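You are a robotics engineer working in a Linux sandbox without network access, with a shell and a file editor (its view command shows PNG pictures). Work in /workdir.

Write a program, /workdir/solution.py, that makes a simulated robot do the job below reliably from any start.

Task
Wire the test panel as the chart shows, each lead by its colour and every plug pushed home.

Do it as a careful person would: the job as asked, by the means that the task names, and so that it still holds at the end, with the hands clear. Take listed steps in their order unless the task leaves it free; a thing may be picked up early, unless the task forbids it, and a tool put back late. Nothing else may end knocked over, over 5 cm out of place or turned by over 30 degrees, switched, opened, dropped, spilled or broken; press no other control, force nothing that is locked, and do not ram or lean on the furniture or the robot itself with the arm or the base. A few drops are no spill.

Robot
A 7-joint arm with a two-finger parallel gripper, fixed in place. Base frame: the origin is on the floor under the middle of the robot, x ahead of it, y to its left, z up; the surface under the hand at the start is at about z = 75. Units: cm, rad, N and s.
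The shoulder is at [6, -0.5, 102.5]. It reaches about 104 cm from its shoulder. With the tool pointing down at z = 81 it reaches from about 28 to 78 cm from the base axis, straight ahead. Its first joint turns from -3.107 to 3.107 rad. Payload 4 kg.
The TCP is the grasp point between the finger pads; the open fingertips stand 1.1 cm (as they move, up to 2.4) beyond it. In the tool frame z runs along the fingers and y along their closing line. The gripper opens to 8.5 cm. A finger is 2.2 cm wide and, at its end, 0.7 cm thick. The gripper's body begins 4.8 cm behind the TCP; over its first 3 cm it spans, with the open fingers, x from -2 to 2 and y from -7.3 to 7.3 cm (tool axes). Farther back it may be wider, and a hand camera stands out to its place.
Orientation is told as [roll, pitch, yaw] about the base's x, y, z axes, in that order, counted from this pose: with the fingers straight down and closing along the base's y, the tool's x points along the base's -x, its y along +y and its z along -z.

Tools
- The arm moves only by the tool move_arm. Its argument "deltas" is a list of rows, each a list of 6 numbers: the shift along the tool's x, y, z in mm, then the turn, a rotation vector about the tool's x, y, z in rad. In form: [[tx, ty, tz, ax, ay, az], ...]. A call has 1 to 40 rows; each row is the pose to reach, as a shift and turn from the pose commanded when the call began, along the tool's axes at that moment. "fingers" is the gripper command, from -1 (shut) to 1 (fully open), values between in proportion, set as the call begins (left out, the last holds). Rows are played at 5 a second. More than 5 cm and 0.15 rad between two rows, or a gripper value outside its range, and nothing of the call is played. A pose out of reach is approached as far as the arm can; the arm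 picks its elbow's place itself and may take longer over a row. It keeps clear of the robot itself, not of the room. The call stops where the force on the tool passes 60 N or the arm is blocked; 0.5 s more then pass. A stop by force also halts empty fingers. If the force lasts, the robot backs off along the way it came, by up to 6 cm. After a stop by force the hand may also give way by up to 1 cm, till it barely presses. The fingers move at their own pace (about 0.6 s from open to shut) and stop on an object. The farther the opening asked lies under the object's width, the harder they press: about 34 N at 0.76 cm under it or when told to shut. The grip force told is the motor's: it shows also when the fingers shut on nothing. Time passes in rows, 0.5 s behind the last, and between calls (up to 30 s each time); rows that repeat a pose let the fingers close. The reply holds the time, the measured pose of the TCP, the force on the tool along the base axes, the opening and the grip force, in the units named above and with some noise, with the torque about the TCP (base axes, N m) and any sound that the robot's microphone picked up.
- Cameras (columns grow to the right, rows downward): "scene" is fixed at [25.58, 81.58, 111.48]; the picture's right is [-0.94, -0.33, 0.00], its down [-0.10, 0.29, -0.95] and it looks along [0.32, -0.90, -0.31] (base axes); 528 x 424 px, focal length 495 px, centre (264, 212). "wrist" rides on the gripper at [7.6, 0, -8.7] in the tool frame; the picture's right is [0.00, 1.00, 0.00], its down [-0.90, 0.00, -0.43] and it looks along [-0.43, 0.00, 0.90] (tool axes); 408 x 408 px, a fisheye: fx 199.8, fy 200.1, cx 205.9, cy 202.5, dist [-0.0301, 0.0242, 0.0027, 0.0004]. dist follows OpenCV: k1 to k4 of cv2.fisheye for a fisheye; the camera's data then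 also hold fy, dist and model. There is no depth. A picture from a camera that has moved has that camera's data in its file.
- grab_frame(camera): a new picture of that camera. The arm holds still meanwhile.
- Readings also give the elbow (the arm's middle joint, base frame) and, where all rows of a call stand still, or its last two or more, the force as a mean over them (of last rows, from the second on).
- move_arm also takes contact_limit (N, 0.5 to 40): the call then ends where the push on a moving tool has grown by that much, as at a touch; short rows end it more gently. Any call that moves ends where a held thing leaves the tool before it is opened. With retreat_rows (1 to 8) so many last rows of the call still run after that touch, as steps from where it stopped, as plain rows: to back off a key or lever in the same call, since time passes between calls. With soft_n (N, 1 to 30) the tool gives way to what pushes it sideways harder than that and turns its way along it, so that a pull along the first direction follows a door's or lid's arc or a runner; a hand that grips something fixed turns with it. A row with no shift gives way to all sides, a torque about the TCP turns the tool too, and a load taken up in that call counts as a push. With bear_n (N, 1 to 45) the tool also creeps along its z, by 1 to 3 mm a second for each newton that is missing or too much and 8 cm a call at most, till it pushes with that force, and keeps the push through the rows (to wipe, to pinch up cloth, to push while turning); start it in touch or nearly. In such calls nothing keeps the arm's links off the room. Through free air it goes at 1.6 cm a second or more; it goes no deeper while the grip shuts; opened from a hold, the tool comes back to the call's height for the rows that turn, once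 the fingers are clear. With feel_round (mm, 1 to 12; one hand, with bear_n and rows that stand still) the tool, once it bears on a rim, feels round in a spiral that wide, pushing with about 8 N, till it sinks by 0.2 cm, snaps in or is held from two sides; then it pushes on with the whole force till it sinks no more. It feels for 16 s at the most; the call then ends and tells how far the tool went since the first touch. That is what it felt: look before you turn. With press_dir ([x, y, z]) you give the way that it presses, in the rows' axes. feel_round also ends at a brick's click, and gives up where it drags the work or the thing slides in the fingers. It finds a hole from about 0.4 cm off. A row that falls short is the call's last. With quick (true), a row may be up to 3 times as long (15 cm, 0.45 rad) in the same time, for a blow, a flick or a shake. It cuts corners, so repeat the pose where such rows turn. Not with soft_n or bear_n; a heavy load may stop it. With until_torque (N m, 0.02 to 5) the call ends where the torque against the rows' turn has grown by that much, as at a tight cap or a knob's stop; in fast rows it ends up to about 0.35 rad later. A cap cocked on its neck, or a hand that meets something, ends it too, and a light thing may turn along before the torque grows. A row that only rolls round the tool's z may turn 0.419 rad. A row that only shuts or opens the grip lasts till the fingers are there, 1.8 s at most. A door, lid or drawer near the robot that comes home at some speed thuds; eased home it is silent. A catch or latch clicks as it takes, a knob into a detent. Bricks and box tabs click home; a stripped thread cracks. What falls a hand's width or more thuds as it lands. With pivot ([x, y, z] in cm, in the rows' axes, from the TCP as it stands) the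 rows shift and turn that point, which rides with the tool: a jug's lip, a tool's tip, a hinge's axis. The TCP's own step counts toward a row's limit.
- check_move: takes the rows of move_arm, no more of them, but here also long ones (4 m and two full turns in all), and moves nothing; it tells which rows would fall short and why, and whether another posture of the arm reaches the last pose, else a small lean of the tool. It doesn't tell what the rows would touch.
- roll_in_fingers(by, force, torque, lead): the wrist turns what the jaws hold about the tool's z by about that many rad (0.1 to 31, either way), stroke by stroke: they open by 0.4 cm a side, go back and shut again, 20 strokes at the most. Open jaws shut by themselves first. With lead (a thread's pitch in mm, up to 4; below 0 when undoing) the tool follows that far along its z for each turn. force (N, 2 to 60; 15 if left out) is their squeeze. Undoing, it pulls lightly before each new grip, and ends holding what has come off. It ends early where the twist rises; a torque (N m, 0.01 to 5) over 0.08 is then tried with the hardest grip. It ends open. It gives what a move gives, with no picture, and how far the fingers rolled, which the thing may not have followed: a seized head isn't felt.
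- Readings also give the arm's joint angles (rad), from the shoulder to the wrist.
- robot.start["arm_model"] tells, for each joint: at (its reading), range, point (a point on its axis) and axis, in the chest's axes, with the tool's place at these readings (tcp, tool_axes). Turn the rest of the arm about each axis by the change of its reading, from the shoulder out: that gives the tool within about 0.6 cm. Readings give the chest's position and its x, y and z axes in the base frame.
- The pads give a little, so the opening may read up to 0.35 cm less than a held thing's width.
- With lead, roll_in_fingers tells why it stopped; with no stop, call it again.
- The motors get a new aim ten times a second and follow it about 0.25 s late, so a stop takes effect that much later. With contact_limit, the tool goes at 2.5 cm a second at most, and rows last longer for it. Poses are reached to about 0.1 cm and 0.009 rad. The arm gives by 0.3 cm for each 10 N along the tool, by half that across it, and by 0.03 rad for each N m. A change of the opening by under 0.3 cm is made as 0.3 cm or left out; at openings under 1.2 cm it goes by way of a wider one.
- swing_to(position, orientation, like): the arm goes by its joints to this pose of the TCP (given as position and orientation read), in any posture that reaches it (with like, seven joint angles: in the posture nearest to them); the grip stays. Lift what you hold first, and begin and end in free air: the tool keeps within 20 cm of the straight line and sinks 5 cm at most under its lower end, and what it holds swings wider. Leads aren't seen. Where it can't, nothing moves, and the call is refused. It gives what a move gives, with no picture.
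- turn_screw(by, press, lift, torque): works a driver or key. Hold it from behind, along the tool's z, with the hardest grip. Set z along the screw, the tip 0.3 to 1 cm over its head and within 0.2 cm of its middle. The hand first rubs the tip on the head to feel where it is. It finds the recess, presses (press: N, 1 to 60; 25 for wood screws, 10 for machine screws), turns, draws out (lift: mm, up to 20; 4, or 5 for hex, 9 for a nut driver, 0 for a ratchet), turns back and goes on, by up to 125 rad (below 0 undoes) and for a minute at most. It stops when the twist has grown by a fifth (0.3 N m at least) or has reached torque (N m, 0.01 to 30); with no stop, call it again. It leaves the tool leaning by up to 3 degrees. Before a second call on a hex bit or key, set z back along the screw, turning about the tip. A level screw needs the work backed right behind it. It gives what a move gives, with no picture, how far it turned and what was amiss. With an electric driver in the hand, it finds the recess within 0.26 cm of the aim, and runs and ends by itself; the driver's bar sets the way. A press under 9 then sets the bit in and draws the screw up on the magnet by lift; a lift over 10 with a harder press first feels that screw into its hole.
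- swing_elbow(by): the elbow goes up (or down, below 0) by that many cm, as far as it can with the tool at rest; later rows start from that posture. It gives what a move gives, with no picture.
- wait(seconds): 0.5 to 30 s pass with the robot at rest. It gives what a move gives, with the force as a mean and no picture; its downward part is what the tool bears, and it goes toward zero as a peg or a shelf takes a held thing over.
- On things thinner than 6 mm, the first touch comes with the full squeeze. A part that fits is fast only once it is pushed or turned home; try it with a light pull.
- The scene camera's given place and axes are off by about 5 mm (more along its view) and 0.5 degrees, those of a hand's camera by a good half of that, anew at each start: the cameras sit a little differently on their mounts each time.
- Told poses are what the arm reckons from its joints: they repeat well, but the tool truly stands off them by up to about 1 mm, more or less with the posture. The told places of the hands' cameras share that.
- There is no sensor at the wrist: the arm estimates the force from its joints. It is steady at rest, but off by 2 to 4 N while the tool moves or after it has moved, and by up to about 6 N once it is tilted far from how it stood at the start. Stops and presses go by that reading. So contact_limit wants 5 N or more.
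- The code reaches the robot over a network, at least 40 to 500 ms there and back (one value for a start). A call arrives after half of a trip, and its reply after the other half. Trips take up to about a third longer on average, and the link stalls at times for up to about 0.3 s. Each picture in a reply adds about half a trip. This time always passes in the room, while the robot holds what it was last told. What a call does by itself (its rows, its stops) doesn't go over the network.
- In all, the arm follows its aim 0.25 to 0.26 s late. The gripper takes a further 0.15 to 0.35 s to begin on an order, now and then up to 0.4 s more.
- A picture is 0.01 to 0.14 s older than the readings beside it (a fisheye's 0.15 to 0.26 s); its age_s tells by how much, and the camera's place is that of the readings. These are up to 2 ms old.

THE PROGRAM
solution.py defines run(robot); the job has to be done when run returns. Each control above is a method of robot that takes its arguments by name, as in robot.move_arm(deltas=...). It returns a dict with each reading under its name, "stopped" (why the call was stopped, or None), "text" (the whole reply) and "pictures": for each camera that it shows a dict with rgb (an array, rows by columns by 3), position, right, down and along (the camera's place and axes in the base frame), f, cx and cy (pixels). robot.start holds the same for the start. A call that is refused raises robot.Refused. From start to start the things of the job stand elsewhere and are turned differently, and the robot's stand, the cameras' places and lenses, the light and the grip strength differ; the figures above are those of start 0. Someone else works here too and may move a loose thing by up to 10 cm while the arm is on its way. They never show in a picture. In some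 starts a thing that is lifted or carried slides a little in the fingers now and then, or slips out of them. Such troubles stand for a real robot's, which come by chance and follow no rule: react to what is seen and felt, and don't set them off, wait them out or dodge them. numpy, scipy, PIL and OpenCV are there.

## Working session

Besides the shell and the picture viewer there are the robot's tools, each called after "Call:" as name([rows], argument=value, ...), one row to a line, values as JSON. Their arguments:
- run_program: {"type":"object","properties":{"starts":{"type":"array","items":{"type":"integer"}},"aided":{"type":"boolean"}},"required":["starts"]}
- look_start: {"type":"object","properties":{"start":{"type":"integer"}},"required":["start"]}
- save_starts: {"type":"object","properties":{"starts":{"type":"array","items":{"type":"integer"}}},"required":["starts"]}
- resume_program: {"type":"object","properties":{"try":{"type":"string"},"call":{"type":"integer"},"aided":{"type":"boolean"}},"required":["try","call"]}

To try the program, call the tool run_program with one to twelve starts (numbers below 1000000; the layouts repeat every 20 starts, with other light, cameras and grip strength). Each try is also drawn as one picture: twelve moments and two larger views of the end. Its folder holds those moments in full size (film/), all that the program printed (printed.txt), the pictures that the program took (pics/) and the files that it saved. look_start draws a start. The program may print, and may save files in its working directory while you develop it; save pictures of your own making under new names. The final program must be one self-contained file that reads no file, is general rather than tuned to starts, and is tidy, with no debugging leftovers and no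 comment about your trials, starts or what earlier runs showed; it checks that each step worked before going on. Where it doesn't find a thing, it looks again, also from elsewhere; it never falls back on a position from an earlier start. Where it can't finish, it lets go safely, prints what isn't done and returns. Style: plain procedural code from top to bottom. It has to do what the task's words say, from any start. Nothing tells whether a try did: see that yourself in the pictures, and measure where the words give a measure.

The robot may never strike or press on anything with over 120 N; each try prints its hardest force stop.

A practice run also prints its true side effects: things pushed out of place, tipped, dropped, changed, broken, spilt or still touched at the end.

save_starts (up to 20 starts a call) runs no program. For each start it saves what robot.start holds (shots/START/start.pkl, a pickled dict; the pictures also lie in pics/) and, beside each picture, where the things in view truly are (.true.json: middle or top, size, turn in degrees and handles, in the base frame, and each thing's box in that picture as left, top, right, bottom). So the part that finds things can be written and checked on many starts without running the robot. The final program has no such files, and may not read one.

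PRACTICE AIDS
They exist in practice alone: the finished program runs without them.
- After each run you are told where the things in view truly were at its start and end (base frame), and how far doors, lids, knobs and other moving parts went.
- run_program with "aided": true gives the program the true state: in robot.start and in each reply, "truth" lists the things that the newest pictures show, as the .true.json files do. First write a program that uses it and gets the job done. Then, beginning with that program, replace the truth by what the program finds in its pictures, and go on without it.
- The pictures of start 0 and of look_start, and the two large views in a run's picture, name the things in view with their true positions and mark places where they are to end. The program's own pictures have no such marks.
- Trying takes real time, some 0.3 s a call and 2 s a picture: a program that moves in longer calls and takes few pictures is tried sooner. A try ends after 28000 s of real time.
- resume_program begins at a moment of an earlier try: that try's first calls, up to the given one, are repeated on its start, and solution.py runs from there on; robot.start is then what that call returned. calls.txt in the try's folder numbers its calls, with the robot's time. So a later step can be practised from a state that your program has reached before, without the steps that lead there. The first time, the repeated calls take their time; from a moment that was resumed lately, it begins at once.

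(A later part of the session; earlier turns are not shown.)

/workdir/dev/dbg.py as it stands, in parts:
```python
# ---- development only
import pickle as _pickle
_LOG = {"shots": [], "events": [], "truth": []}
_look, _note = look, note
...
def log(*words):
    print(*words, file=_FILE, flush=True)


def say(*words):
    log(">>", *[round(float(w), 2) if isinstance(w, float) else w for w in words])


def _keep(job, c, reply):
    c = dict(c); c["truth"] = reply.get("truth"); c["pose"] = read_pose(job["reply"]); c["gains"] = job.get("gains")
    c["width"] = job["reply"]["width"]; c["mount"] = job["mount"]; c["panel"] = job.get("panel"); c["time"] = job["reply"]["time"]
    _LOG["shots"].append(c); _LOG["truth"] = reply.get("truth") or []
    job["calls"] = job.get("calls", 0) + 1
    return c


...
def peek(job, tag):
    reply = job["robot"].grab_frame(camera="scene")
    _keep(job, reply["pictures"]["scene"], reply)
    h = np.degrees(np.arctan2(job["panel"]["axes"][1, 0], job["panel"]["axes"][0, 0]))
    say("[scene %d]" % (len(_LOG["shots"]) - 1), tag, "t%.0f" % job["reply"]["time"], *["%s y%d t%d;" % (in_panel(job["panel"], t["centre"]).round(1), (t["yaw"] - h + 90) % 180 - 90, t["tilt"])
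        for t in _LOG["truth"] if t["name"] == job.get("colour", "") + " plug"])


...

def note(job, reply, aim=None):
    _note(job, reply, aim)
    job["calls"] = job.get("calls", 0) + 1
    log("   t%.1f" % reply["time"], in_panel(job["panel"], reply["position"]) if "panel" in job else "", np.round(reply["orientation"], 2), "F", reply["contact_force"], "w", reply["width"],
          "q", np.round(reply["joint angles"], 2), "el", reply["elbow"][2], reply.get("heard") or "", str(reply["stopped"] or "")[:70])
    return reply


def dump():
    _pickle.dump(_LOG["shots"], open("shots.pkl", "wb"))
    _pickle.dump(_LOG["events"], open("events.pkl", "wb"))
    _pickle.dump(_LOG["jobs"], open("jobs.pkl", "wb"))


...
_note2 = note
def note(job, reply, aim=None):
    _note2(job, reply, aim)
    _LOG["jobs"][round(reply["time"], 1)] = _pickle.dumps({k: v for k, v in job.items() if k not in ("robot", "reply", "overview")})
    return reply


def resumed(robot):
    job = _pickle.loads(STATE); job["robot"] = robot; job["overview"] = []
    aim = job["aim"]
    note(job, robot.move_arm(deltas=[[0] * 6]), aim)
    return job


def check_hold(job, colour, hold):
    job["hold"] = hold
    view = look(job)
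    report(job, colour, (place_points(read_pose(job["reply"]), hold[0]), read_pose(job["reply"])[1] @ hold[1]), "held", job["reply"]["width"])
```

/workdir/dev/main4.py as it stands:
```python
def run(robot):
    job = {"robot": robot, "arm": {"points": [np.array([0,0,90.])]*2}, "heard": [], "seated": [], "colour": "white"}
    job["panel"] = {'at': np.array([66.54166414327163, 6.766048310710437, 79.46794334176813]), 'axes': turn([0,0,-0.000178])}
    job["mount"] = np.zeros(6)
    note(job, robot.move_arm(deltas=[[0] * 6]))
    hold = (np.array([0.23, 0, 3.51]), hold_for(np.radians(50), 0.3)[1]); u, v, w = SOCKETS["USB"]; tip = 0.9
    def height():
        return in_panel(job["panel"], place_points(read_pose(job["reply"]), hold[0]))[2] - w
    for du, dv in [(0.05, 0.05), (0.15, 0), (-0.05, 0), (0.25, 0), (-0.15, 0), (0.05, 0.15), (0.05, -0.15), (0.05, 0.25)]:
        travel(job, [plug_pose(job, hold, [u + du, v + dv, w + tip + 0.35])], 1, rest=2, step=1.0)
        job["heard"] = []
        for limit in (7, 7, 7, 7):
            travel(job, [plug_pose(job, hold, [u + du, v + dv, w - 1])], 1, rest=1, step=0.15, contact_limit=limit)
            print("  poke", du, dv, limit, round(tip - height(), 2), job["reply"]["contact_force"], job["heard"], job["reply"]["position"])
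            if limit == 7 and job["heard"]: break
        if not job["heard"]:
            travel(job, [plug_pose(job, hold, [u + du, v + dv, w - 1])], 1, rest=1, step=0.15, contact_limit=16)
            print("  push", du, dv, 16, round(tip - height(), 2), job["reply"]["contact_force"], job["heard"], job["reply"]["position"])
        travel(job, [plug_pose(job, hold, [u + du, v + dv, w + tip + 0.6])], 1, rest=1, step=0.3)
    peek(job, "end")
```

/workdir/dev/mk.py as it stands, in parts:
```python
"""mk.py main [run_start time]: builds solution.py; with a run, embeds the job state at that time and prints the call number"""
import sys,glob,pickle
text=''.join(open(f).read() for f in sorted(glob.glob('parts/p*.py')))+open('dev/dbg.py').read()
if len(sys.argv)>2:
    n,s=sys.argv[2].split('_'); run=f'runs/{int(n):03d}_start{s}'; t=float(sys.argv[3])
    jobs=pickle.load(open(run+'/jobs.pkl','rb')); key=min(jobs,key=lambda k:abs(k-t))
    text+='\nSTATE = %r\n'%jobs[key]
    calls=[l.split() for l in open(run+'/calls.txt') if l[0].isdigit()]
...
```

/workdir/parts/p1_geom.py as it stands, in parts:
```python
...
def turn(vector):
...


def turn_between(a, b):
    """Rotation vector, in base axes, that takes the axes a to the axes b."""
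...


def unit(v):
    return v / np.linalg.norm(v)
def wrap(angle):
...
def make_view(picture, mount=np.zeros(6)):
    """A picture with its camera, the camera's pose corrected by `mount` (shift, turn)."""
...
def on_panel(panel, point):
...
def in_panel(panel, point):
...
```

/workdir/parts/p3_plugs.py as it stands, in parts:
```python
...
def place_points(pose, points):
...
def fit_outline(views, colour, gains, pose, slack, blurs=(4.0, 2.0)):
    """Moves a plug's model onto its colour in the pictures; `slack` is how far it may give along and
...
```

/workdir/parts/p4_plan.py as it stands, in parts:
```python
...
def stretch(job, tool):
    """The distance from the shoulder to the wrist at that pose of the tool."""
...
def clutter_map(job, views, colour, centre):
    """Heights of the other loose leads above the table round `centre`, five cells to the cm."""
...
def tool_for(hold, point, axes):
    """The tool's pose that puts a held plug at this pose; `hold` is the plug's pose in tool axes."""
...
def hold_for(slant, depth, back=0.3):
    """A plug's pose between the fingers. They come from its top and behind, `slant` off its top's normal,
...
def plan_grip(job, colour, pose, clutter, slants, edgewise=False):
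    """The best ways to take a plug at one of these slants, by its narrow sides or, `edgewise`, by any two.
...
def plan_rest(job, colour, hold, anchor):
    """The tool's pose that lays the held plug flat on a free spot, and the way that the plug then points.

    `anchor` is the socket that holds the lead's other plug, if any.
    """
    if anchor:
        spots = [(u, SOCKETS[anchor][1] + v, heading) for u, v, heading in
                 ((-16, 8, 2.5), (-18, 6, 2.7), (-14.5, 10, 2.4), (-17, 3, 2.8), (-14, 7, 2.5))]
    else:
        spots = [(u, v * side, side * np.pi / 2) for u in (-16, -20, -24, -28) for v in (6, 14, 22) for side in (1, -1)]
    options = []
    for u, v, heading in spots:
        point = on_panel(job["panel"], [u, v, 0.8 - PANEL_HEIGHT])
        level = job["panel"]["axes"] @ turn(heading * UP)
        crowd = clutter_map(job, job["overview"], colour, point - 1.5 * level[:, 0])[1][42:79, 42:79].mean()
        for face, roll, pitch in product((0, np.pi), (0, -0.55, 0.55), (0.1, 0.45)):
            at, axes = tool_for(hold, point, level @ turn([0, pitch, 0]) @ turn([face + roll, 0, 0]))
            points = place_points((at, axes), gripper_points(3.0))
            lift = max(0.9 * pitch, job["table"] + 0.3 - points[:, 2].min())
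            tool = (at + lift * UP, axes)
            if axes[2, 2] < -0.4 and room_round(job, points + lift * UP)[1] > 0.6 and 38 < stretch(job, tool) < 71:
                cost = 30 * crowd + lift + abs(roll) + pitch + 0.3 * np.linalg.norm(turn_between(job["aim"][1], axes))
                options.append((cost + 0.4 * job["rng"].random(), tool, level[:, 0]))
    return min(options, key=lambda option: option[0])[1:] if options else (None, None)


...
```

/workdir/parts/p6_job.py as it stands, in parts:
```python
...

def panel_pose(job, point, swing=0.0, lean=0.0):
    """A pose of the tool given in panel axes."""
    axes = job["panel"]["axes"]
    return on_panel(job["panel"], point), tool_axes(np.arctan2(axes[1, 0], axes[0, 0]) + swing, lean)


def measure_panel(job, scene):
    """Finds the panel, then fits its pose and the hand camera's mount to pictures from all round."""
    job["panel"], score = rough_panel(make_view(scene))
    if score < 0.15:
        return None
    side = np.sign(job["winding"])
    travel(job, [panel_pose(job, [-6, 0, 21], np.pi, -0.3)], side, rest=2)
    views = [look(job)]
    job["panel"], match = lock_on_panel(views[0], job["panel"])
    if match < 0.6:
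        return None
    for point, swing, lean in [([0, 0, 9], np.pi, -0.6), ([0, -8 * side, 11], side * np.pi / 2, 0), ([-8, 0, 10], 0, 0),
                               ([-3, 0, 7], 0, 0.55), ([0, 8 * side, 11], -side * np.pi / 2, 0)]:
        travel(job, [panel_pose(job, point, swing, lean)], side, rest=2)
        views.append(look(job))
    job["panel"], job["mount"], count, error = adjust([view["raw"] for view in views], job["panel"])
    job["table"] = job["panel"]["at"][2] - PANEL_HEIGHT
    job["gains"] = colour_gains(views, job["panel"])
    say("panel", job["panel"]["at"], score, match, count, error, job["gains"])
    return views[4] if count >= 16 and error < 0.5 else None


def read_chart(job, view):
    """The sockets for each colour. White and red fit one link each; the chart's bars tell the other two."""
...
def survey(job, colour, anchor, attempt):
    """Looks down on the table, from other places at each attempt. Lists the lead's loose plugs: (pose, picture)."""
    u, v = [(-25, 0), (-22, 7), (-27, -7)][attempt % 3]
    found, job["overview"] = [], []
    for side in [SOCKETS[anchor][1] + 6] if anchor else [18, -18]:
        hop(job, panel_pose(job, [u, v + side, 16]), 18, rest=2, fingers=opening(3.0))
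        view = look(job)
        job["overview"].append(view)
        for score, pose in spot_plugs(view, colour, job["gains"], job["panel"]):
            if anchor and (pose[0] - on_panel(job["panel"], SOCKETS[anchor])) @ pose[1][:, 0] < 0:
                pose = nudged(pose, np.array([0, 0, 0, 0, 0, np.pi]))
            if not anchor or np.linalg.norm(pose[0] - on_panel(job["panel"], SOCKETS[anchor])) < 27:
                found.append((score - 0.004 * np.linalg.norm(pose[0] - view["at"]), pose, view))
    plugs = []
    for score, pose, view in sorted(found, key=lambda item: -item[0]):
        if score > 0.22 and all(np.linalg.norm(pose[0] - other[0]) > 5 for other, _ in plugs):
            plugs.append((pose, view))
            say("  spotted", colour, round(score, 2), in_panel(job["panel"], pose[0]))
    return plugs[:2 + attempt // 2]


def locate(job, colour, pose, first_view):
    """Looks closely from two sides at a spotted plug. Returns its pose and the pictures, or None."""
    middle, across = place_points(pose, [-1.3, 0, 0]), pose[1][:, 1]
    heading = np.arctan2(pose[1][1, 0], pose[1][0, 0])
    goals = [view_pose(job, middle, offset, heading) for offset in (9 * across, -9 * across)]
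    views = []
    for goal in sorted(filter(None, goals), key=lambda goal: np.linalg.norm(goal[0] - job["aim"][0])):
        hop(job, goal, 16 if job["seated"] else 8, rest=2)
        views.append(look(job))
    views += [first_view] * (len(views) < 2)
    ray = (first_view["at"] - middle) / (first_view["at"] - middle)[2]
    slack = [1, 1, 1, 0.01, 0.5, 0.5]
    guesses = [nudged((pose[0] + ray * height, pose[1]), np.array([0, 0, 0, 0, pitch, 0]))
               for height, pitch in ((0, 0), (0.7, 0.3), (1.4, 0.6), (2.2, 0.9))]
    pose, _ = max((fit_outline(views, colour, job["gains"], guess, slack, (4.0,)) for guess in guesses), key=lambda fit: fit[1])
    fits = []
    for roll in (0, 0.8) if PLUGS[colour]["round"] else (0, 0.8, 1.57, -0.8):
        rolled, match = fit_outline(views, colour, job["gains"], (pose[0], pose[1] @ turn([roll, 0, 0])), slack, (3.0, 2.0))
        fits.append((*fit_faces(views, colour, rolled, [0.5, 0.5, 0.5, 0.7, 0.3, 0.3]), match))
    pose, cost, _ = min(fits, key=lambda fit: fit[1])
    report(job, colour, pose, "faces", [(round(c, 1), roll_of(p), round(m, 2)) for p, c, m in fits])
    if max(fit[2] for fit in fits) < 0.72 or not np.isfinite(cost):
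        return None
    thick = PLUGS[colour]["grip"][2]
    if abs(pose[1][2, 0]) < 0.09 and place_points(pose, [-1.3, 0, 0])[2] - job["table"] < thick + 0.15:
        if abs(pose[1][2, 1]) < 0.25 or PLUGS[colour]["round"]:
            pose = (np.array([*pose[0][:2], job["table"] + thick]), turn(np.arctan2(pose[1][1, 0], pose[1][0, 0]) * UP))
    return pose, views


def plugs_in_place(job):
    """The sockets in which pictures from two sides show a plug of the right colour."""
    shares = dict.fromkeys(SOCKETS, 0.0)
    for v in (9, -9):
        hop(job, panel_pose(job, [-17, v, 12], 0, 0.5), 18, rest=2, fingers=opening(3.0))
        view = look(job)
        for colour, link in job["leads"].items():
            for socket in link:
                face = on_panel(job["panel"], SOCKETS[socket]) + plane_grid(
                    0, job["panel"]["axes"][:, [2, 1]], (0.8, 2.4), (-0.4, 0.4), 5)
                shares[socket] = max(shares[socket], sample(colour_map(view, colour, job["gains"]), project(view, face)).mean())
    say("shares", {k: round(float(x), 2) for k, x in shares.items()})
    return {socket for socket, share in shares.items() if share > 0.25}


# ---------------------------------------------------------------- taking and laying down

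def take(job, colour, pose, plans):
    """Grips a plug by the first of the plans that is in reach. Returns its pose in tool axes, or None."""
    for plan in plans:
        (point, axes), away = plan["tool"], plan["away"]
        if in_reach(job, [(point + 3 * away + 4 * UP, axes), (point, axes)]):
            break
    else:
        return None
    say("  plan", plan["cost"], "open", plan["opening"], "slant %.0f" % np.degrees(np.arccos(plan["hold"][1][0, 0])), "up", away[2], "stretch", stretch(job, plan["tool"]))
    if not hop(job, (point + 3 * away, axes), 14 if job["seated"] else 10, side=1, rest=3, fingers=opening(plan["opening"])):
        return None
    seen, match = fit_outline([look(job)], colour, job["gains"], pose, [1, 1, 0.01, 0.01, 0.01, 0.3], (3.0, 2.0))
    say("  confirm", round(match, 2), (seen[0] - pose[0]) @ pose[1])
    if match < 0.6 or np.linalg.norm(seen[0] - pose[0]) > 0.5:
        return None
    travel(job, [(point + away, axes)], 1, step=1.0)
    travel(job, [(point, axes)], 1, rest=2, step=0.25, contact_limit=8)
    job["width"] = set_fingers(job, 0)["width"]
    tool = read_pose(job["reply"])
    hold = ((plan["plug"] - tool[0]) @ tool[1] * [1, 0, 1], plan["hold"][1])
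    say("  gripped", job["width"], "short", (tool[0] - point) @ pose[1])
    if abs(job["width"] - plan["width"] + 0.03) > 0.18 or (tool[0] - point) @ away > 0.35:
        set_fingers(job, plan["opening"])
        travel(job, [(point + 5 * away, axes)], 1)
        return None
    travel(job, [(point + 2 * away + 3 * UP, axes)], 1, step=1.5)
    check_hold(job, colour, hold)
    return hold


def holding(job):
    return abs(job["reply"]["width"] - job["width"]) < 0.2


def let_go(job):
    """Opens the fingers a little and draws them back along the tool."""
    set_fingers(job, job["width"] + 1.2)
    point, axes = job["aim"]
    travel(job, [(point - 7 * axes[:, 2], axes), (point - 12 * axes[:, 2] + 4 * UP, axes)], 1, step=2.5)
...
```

View /workdir/runs/021_start0/film.png

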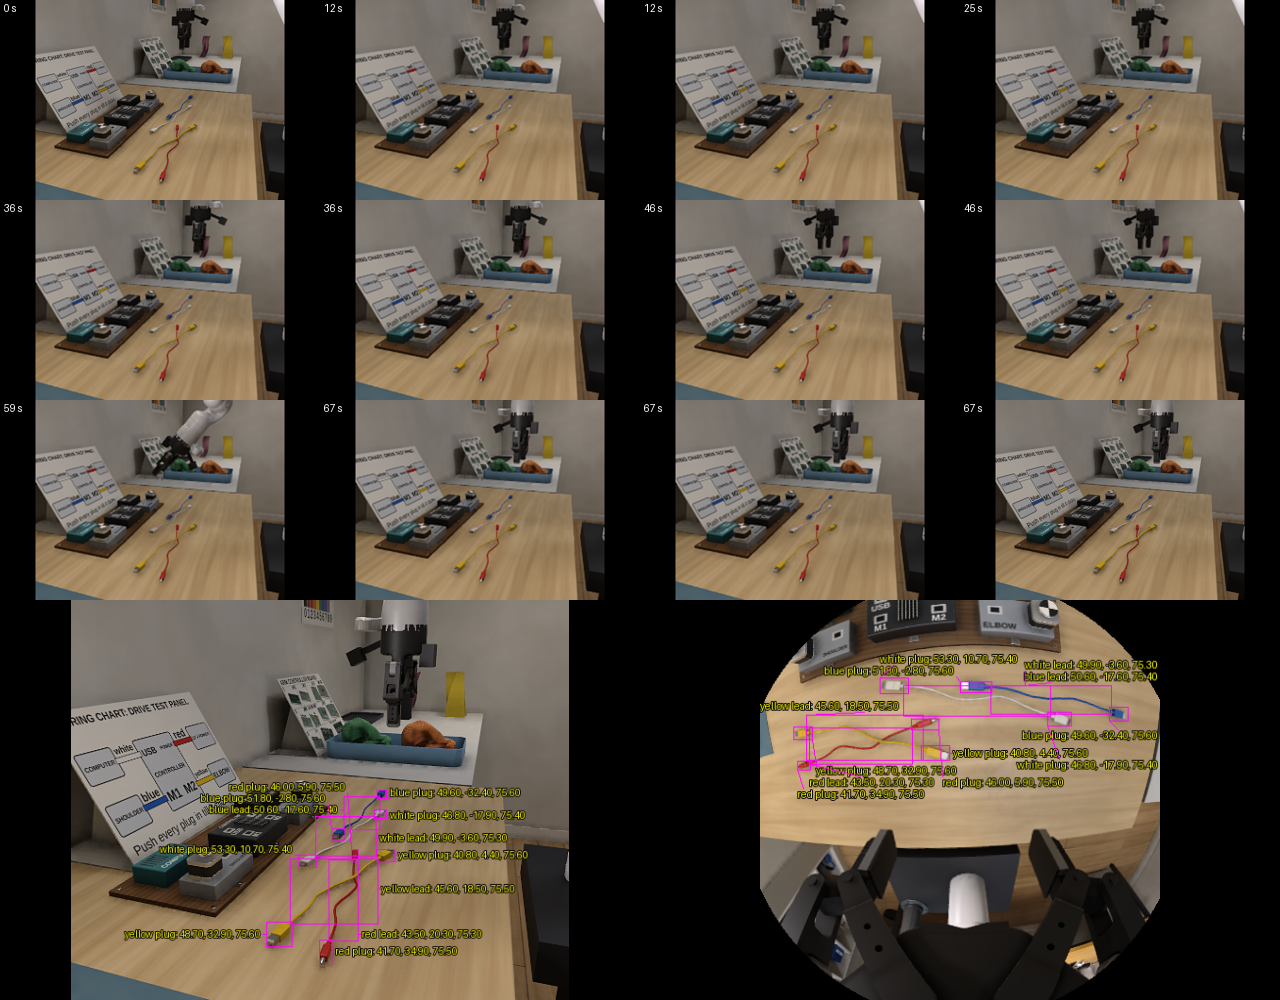

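```bash
cd /workdir; cp -r parts parts_v20; python3 - <<'EOF'
import re
def sub(path, old, new):
    t=open(path).read(); assert t.count(old)==1,(path,old[:50],t.count(old)); open(path,'w').write(t.replace(old,new))
def func(path, name, new):
    t=open(path).read(); m=re.search(r'^def %s\(.*?(?=^\S|\Z)'%name, t[t.index('def %s('%name):], re.S|re.M)
    i=t.index('def %s('%name); m=re.search(r'\n\n\n|\Z', t[i:]); open(path,'w').write(t[:i]+new.strip('\n')+(t[i+m.start():] or '\n'))
open('dev/ed.py','w').write('''import re
P={int(f[7]):f for f in __import__('glob').glob('parts/p*.py')}
def sub(n, old, new):
    path=P.get(n,n); t=open(path).read(); assert t.count(old)==1,(path,old[:50],t.count(old)); open(path,'w').write(t.replace(old,new))
def func(n, name, new):
    path=P.get(n,n); t=open(path).read(); i=t.index('def %s('%name); m=re.search(r'\\n\\n\\n|\\Z', t[i:])
    open(path,'w').write(t[:i]+new.strip('\\n')+(t[i+m.start():] or '\\n'))
''')
EOF
cat > parts/p5_motion.py <<'EOF'


# ---------------------------------------------------------------- moving the arm

def shoulder_place(start):
    return np.array(start["arm_model"]["point"][1]) @ np.array(start["chest axes"], float) + start["chest position"]


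def tool_axes(heading, lean=0.0):
    """Fingers down with the camera on the side `heading`, then leaned so that they point that way."""
    return turn((heading + np.pi) * UP) @ turn([0, lean, 0]) @ TOOL_DOWN


def heading_of(axes):
    return np.arctan2(axes[1, 1], axes[0, 1]) + np.pi / 2


def panel_pose(job, point, swing=0.0, lean=0.0):
    """A pose of the tool given in panel axes."""
    axes = job["panel"]["axes"]
    return on_panel(job["panel"], point), tool_axes(np.arctan2(axes[1, 0], axes[0, 0]) + swing, lean)


def winding(job, point, axes, near):
    """How far the hand is turned from the middle of the wrist's range, counted nearest to `near`."""
    wrist = point - WRIST * axes[:, 2] - job["shoulder"]
    return near + wrap(heading_of(axes) - np.arctan2(wrist[1], wrist[0]) - near)


def note(job, reply):
    """Keeps a reply, the tool's pose in it and the sounds that plugs made."""
    job["reply"] = reply
    job["tool"] = np.array(reply["position"], float), Rotation.from_euler("xyz", reply["orientation"]).as_matrix() @ TOOL_DOWN
    job["winding"] = winding(job, *job["tool"], reply["joint angles"][6] + 0.7 * reply["joint angles"][4])
    job["heard"] |= {word for word in ("snap", "pop") if word in str(reply.get("heard"))}
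    return reply


def path_through(job, stops, side=1, step=4.5, swivel=0.14):
    """Poses from the tool's through `stops`, turning the way that the wrist allows.

    Near the end of the wrist's range `side` (1 or -1) tells which end to use.
    """
    poses, wound = [job["tool"]], job["winding"]
    for point, axes in stops:
        start, goal = poses[-1], winding(job, point, axes, 0.0)
        if abs(goal) > 2.3:
            goal = winding(job, point, axes, np.pi * side)
        yaw = goal - wound + wrap(heading_of(axes) - heading_of(start[1]) - goal + wound)
        tilt, wound = turn_between(start[1], turn(-yaw * UP) @ axes), goal
        count = int(max(np.linalg.norm(point - start[0]) / step, np.linalg.norm(yaw * UP + tilt) / swivel)) + 1
        poses += [(start[0] + s * (point - start[0]), turn(s * yaw * UP) @ turn(s * tilt) @ start[1])
                  for s in np.arange(1, count + 1) / count]
    return poses[1:]


def rows_for(start, poses):
    """Rows of move_arm; their turns run on smoothly past half a turn."""
    rows, last = [], np.zeros(3)
    for point, axes in poses:
        vector = turn_between(start[1], axes) @ start[1]
        other = vector * (1 - 2 * np.pi / max(np.linalg.norm(vector), 1e-9))
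        last = other if np.linalg.norm(last) > 2 and other @ last > 0 else vector
        rows.append([float(x) for x in (*(10 * (point - start[0]) @ start[1]), *last)])
    return rows


def arrived(job, pose, distance=0.6, angle=0.05):
    point, axes = job["tool"]
    return np.linalg.norm(point - pose[0]) < distance and np.linalg.norm(turn_between(axes, pose[1])) < angle


def travel(job, stops, side=1, rest=0, step=4.5, **options):
    """Moves through the poses `stops` and stays `rest` rows at the last. Tells whether it got there."""
    poses = path_through(job, stops, side, step) + stops[-1:] * rest
    while True:
        count = 1
        while count < min(40, len(poses)) and np.linalg.norm(turn_between(job["tool"][1], poses[count][1])) < 2.8:
            count += 1
        reply = note(job, job["robot"].move_arm(deltas=rows_for(job["tool"], poses[:count]), **options))
        if reply["stopped"] or count == len(poses) or not arrived(job, poses[count - 1], 2.0, 0.13):
            return arrived(job, stops[-1])
        poses = poses[count - 1:]


def in_reach(job, stops):
    reply = job["robot"].check_move(deltas=rows_for(job["tool"], path_through(job, stops, 1, 9, 0.3)[:40]))
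    if "would fall short" in reply:
        say("  reach", reply["text"][18:90])
    return "would fall short" not in reply


def raised(job, pose, height):
    return np.array([*pose[0][:2], max(pose[0][2], job["table"] + height)]), pose[1]


def hop_to(job, goal, height):
    """Stops on the way to a pose, at least that high above the table. The hand swings round upright."""
    def upright(point, axes):
        spots = [point, np.array([*(point - WRIST * axes[:, 2])[:2], point[2]])]
        nearer = min(spots, key=lambda spot: np.linalg.norm(spot - job["shoulder"]))
        return [(nearer, tool_axes(heading_of(axes)))] if axes[2, 2] > -0.85 else []

    start, end = raised(job, job["tool"], height), raised(job, goal, height)
    return [start, *upright(*start), *upright(*end), end, goal]


def unwind(job):
    """Where the wrist has rolled over, swings the empty hand to a posture with all joints mid-range."""
    if abs(job["reply"]["joint angles"][4]) < 1.3:
        return
    travel(job, [raised(job, job["tool"], 28)])
    point, axes = panel_pose(job, [-25, 0, 24])
    bearing = np.arctan2(*(point - job["shoulder"])[1::-1])
    note(job, job["robot"].swing_to(position=point.tolist(),
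                                    orientation=Rotation.from_matrix(axes @ TOOL_DOWN).as_euler("xyz").tolist(),
                                    like=[bearing + 0.3, 0.3, 0.35, 1.7, 0, 1.2, winding(job, point, axes, 0.0)]))
    say("  unwound", np.round(job["reply"]["joint angles"], 1))


def opening(width):
    """The gripper command for an opening in cm."""
    return float(np.clip(width / 4.25 - 1, -1, 1))


def set_fingers(job, width):
    return note(job, job["robot"].move_arm(deltas=[[0] * 6] * 5, fingers=opening(width)))["width"]


def look(job):
    return make_view(job["robot"].grab_frame(camera="wrist")["pictures"]["wrist"], job["mount"])
EOF
python3 - <<'EOF'
import sys; sys.path.insert(0,'dev')
from ed import *
t=open(P[6]).read()
i=t.index('def panel_pose('); j=t.index('def measure_panel(')
t=t[:i]+t[j:]
t=t.replace('job["aim"]','job["tool"]').replace('read_pose(job["reply"])','job["tool"]')
t=t.replace('hop(job, panel_pose(job, [u, v + side, 16]), 18, rest=2','travel(job, hop_to(job, panel_pose(job, [u, v + side, 16]), 18), rest=2')
t=t.replace('hop(job, goal, 16 if job["seated"] else 8, rest=2)','travel(job, hop_to(job, goal, 16 if job["seated"] else 8), rest=2)')
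t=t.replace('hop(job, panel_pose(job, [-17, v, 12], 0, 0.5), 18, rest=2','travel(job, hop_to(job, panel_pose(job, [-17, v, 12], 0, 0.5), 18), rest=2')
t=t[:t.index('# ---------------------------------------------------------------- taking and laying down')]
t+='''# ---------------------------------------------------------------- taking and laying down

def still_there(job, colour, pose):
    """Whether a last look from close by shows the plug where it was."""
    view = look(job)
    seen, match = fit_outline([view], colour, job["gains"], pose, [1, 1, 1, 0.01, 0.05, 0.1], (3.0, 2.0))
    aside = np.cross(place_points(seen, [-1.3, 0, 0]) - place_points(pose, [-1.3, 0, 0]), unit(pose[0] - view["at"]))
    say("  confirm", round(match, 2), np.linalg.norm(aside), (seen[0] - pose[0]) @ pose[1])
    return match > 0.6 and np.linalg.norm(aside) < 0.4


def take(job, colour, pose, plans):
    """Grips a plug by the first of the plans that is in reach. Returns its pose in tool axes, or None."""
    for plan in plans:
        (point, axes), away = plan["tool"], plan["away"]
        way = hop_to(job, (point + 3 * away, axes), 14 if job["seated"] else 10)
        if in_reach(job, way + [(point, axes)]):
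            break
    else:
        return None
    say("  plan", plan["cost"], "open", plan["opening"], "slant %.0f" % np.degrees(np.arccos(plan["hold"][1][0, 0])), "up", away[2], "stretch", stretch(job, plan["tool"]))
    if not travel(job, way, rest=3, fingers=opening(plan["opening"])) or not still_there(job, colour, pose):
        return None
    travel(job, [(point + away, axes)], step=1.0)
    travel(job, [(point, axes)], rest=2, step=0.25, contact_limit=8)
    job["width"] = set_fingers(job, 0)
    hold = ((plan["plug"] - job["tool"][0]) @ job["tool"][1] * [1, 0, 1], plan["hold"][1])
    say("  gripped", job["width"], "short", (job["tool"][0] - point) @ pose[1])
    if abs(job["width"] - plan["width"] + 0.03) > 0.18 or (job["tool"][0] - point) @ away > 0.35:
        set_fingers(job, plan["opening"])
        travel(job, [(point + 5 * away, axes)])
        return None
    travel(job, [(point + 2 * away + 3 * UP, axes)], step=1.5)
    check_hold(job, colour, hold)
    return hold


def holding(job):
    return abs(job["reply"]["width"] - job["width"]) < 0.2


def let_go(job):
    """Opens the fingers a little and draws them back along the tool."""
    set_fingers(job, job["width"] + 1.2)
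    point, axes = job["tool"]
    travel(job, [(point - 7 * axes[:, 2], axes), (point - 12 * axes[:, 2] + 4 * UP, axes)], step=2.5)


def lay_down(job, colour, hold, anchor):
    """Lays the held plug on a free spot, with its lead drawn out straight behind it."""
    point, axes = job["tool"]
    tool, forward = plan_rest(job, colour, hold, anchor) if job["reply"]["width"] > 0.15 else (None, None)
    say("  lay down", tool and in_panel(job["panel"], tool[0]), job["reply"]["width"])
    lift = [(point + 4 * UP, axes)]
    ahead = job["panel"]["axes"][:, 0] * min(0, -14 - in_panel(job["panel"], point)[0])
    if not tool:
        travel(job, lift)
    elif anchor:
        travel(job, lift + [(point + 4 * UP + ahead / 2, axes), (tool[0] + 5 * UP, tool[1])], step=3)
    else:
        travel(job, lift + [(point + 6 * UP + 1.5 * ahead, axes)], step=3)
        travel(job, hop_to(job, (tool[0] - 22 * forward + 25 * UP, tool[1]), 28), rest=6, step=3)
    if tool:
        travel(job, [(tool[0] + 2.5 * UP, tool[1])], step=2)
        travel(job, [tool], step=0.5, contact_limit=8)
    let_go(job)
    peek(job, "laid down")


def fetch(job, colour, socket, anchor, attempt):
    """Takes a loose plug so that it can go into the socket. Returns its pose in tool axes.

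    Returns None where that fails; a plug that lies badly is then laid down better.
    """
    slants = (50, 46, 42, 38) if SOCKETS[socket][0] > 0 else (50, 46, 42, 38, 34)
    options, awkward = [], None
    for rank, (pose, view) in enumerate(survey(job, colour, anchor, attempt)):
        plans = [] if anchor else plan_grip(job, colour, pose, clutter_map(job, [view], colour, pose[0]), slants)
        options.append((0.1 * rank + (plans[0]["cost"] if plans else 20), pose, view))
    for _, pose, view in sorted(options, key=lambda option: option[0]):
        found = locate(job, colour, pose, view)
        if found:
            pose, clutter = found[0], clutter_map(job, found[1], colour, found[0][0])
            plans = plan_grip(job, colour, pose, clutter, slants)
            say("  plans", [round(float(plan["cost"]), 1) for plan in plans[:3]])
            if plans and plans[0]["cost"] < 5 + 1.5 * min(attempt, 2) and job["misses"] < 2:
                job["misses"] += 1
                return take(job, colour, pose, plans)
            awkward = awkward or (pose, clutter)
            if anchor:
                break
    job["misses"] = 0
    hold = awkward and take(job, colour, awkward[0], plan_grip(job, colour, *awkward, (25, 12, 0), True))
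    if hold:
        lay_down(job, colour, hold, anchor)
    return None


# ---------------------------------------------------------------- plugging in

def plug_pose(job, hold, point, swing=180, pitch=88, tip=0):
    """The tool's pose for a held plug at a point in panel axes. In degrees, the plug is turned by `swing`
    from pointing along u, pitched down, and has its cable tipped to the left."""
    swing, pitch, tip = np.radians([swing, pitch, tip])
    axes = turn([-tip, 0, 0]) @ turn(swing * UP) @ turn([0, pitch, 0])
    return tool_for(hold, on_panel(job["panel"], point), job["panel"]["axes"] @ axes)


def trail(job, hold, socket):
    """Lifts the whole lead and draws it to the socket. Its far plug ends on the table in front,
    and the cable passes on the socket's left."""
    u, v, w = SOCKETS[socket]
    point, axes = job["tool"]
    start = in_panel(job["panel"], point)
    if start[0] > BLOCKS["board"][0] and abs(start[1]) < 20:
        lift = [plug_pose(job, hold, [-8, start[1] + 2, 13], 180, 70), plug_pose(job, hold, [-20, v + 8, 22], 180, 50)]
    else:
        lift = [(point + 8 * UP, tool_axes(heading_of(axes))), plug_pose(job, hold, [-20, v + 12, 21], 90, 50)]
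    travel(job, lift + [plug_pose(job, hold, [-28, v + 9, 22], 170, 20)], rest=8, step=3)
    peek(job, "hang")
    ways = [([-24, v + 8, 16], 170, 25), ([-17, v + 4, 8], 170, 40), ([u - 6, v + 2.5, w + 4], 175, 75, 10),
            ([u - 0.5, v + 1.5, w + 3], 180, 85, 18), ([u, v, w + 2.2], 180, 88, 12)]
    if job["variant"]:
        ways[2:] = [([u - 6, v + 3, w + 4], 180, 75), ([u - 0.5, v + 3, w + 2.8], 185, 85), ([u, v + 0.5, w + 2.2], 183, 88)]
    return holding(job) and travel(job, [plug_pose(job, hold, *way) for way in ways], step=1.5)


def carry(job, hold, socket):
    """Brings the second plug from the table to above its socket."""
    u, v, w = SOCKETS[socket]
    between = (v + in_panel(job["panel"], job["tool"][0])[1]) / 2
    ways = [([-11, between, 6], 170, 55), ([-7, v, 7], 180, 85), ([u, v, 5], 180, 88), ([u, v, w + 2.4], 180, 88)]
    return holding(job) and travel(job, [plug_pose(job, hold, *way) for way in ways], step=2.0)


def push_line(job):
    """The way to aim a push: the slanted arm yields to the back, so it leans to the front."""
    return job["panel"]["axes"] @ unit(np.array([-0.25, 0, -1]))


def press(job, force):
    """Takes the side load off a plug in its socket and pushes it down until the force has grown that much."""
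    point, axes = job["tool"]
    point = point + np.clip(np.array(job["reply"]["contact_force"]) * [0.04, 0.04, 0], -0.5, 0.5)
    travel(job, [(point, axes), (point + 3.0 * push_line(job), axes)], step=0.25, contact_limit=force)


def push_home(job, colour, hold, socket):
    """Sets the plug on the socket, feels for the hole and pushes it in. Tells whether it clicked."""
    place, tip = np.array(SOCKETS[socket]), PLUGS[colour]["tip"][0]

    def offset():
        return in_panel(job["panel"], place_points(job["tool"], hold[0])) - place

    job["heard"].discard("snap")
    for spiral in (4, 7):
        for height in (0.6, 0.4):
            travel(job, [plug_pose(job, hold, place + [0.1, 0, tip + height])], rest=2, step=0.7)
        if not holding(job) or np.linalg.norm(offset()[:2]) > 0.6:
            return False
        check_hold(job, colour, hold)
        t0, o0 = job["reply"]["time"], offset()
        note(job, job["robot"].move_arm(deltas=[[0] * 6] * 3, bear_n=14, feel_round=spiral,
                                        press_dir=(-UP @ job["tool"][1]).tolist(),
                                        pivot=place_points(hold, [tip, 0, 0]).tolist()))
        say("  push", socket, spiral, offset(), np.round(np.array(job["reply"]["contact_force"]) @ job["panel"]["axes"]), job["heard"], job["reply"]["time"] - t0, o0[:2], re.sub(r"[^\\d.-]+", " ", str(job["reply"]["stopped"])[17:]))
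        for force in (20, 28):
            if "snap" not in job["heard"] and offset()[2] < tip - 0.1 and np.linalg.norm(offset()[:2]) < 0.8:
                press(job, force)
                say("  press", offset(), np.round(np.array(job["reply"]["contact_force"]) @ job["panel"]["axes"]), job["heard"])
        if "snap" in job["heard"]:
            press(job, 12)
            return True
    return False


def regrip(job, colour, socket):
    """Grips the plug that sits in the socket. Returns its pose in tool axes, or None."""
    _, wide, thick, _ = PLUGS[colour]["grip"]
    hold = hold_for(np.radians(50), thick + 0.1)
    point, axes = plug_pose(job, hold, SOCKETS[socket], 180, 90)
    if not travel(job, hop_to(job, (point - 12 * axes[:, 2] + 2 * UP, axes), 18), fingers=opening(2 * wide + 1.2)):
        return None
    travel(job, [(point - 4 * axes[:, 2], axes)], rest=2, step=2)
    travel(job, [(point, axes)], rest=2, step=0.5, contact_limit=10)
    job["width"] = set_fingers(job, 0)
    say("  regrip", socket, job["width"], job["tool"][0] - point)
    if abs(job["width"] - 2 * wide + 0.03) < 0.18 and arrived(job, (point, axes), 0.4):
        return hold
    let_go(job)
    return None


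def pull_out(job, colour, socket):
    """Unplugs a lead to lay it anew. Returns the plug's pose in tool axes, or None."""
    hold = regrip(job, colour, socket)
    if hold:
        point, axes = job["tool"]
        travel(job, [(point - 1.5 * push_line(job), axes), (point + 3.5 * UP, axes)], step=0.5)
        job["heard"].discard("pop")
        job["seated"].discard(socket)
    return hold


def wire_lead(job, colour):
    """Plugs in both ends of a lead, laying it anew where the second end is not to be had."""
    first, second = job["leads"][colour]
    job["misses"] = failures = 0
    job["colour"] = colour
    for attempt in range(12):
        inside = [socket for socket in (first, second) if socket in job["seated"]]
        if len(inside) == 2:
            return
        say("=====", colour, attempt, inside)
        unwind(job)
        anchor = first if inside == [first] and failures < 4 else None
        socket = second if anchor else first
        if inside and not anchor:
            hold, failures = pull_out(job, colour, inside[0]), 0
        else:
            hold = fetch(job, colour, socket, anchor, failures)
        failures += 1
        if not hold:
            continue
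        if (carry if anchor else trail)(job, hold, socket) and push_home(job, colour, hold, socket):
            job["seated"].add(socket)
            job["misses"] = failures = 0
            let_go(job)
            peek(job, socket + " in")
        else:
            lay_down(job, colour, hold, anchor)


def wire_panel(job):
    robot = job["robot"]
    view = measure_panel(job, robot.start["pictures"]["scene"])
    for _ in range(2):
        view = view or measure_panel(job, robot.grab_frame(camera="scene")["pictures"]["scene"])
    if not view:
        return
    job["leads"] = read_chart(job, view)
    for _ in range(1):
        for colour in job["leads"]:
            wire_lead(job, colour)
        unwind(job)
        job["seated"] &= plugs_in_place(job)
        if len(job["seated"]) == len(SOCKETS):
            return
'''
open(P[6],'w').write(t)
sub(4,'''        spots = [(u, SOCKETS[anchor][1] + v, heading) for u, v, heading in
                 ((-16, 8, 2.5), (-18, 6, 2.7), (-14.5, 10, 2.4), (-17, 3, 2.8), (-14, 7, 2.5))]''',
'''        spots = [(SOCKETS[anchor][0] + u, SOCKETS[anchor][1] + v, heading)
                 for u, v, heading in ((-20, 1, 3.0), (-19, 2.5, 2.85), (-21.5, 2, 2.95), (-18.5, 1, 3.0))]''')
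sub(4,'job["aim"]','job["tool"]')
t=open('dev/dbg.py').read()
t=t.replace('read_pose(job["reply"])','job["tool"]').replace('def note(job, reply, aim=None)','def note(job, reply)').replace('_note(job, reply, aim)','_note(job, reply)').replace('_note2(job, reply, aim)','_note2(job, reply)')
t=t.replace('''    aim = job["aim"]
    note(job, robot.move_arm(deltas=[[0] * 6]), aim)''','''    note(job, robot.move_arm(deltas=[[0] * 6]))''').replace('import pickle as _pickle','import pickle as _pickle, re, traceback')
t=t.replace('str(reply["stopped"] or "")[:70]','str(reply["stopped"] or "")[:170]')
open('dev/dbg.py','w').write(t)
EOF
cat > dev/main3.py <<'EOF'


def run(robot):
    job = {"robot": robot, "shoulder": shoulder_place(robot.start), "mount": np.zeros(6), "heard": set(),
           "seated": set(), "rng": np.random.default_rng(0)}
    job["variant"] = int(robot.start["pictures"]["scene"]["rgb"].sum()) % 2
    note(job, robot.start)
    try:
        wire_panel(job)
    except Exception as error:
        log(traceback.format_exc())
        print("CRASH", repr(error)[:100])
    print("variant", job["variant"], "missing", [socket for socket in SOCKETS if socket not in job["seated"]], job["heard"])
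    dump()
EOF
python3 dev/mk.py main3; python3 -m pyflakes solution.py 2>&1 | head; grep -n "hop(\|play(\|read_pose\|\"aim\"" solution.py
```

```text
python3.13: No module named pyflakes
```

```bash
cd /workdir; python3 - <<'EOF'
import sys; sys.path.insert(0,'dev')
from ed import *
sub(5,'''        start, goal = poses[-1], winding(job, point, axes, 0.0)
        if abs(goal) > 2.3:
            goal = winding(job, point, axes, np.pi * side)
''','''        start, goal = poses[-1], winding(job, point, axes, wound)
        if abs(goal - wound) > 0.7:
            goal = winding(job, point, axes, 0.85 * side)
''')
EOF
python3 dev/mk.py main3
```

```text
(no output)
```

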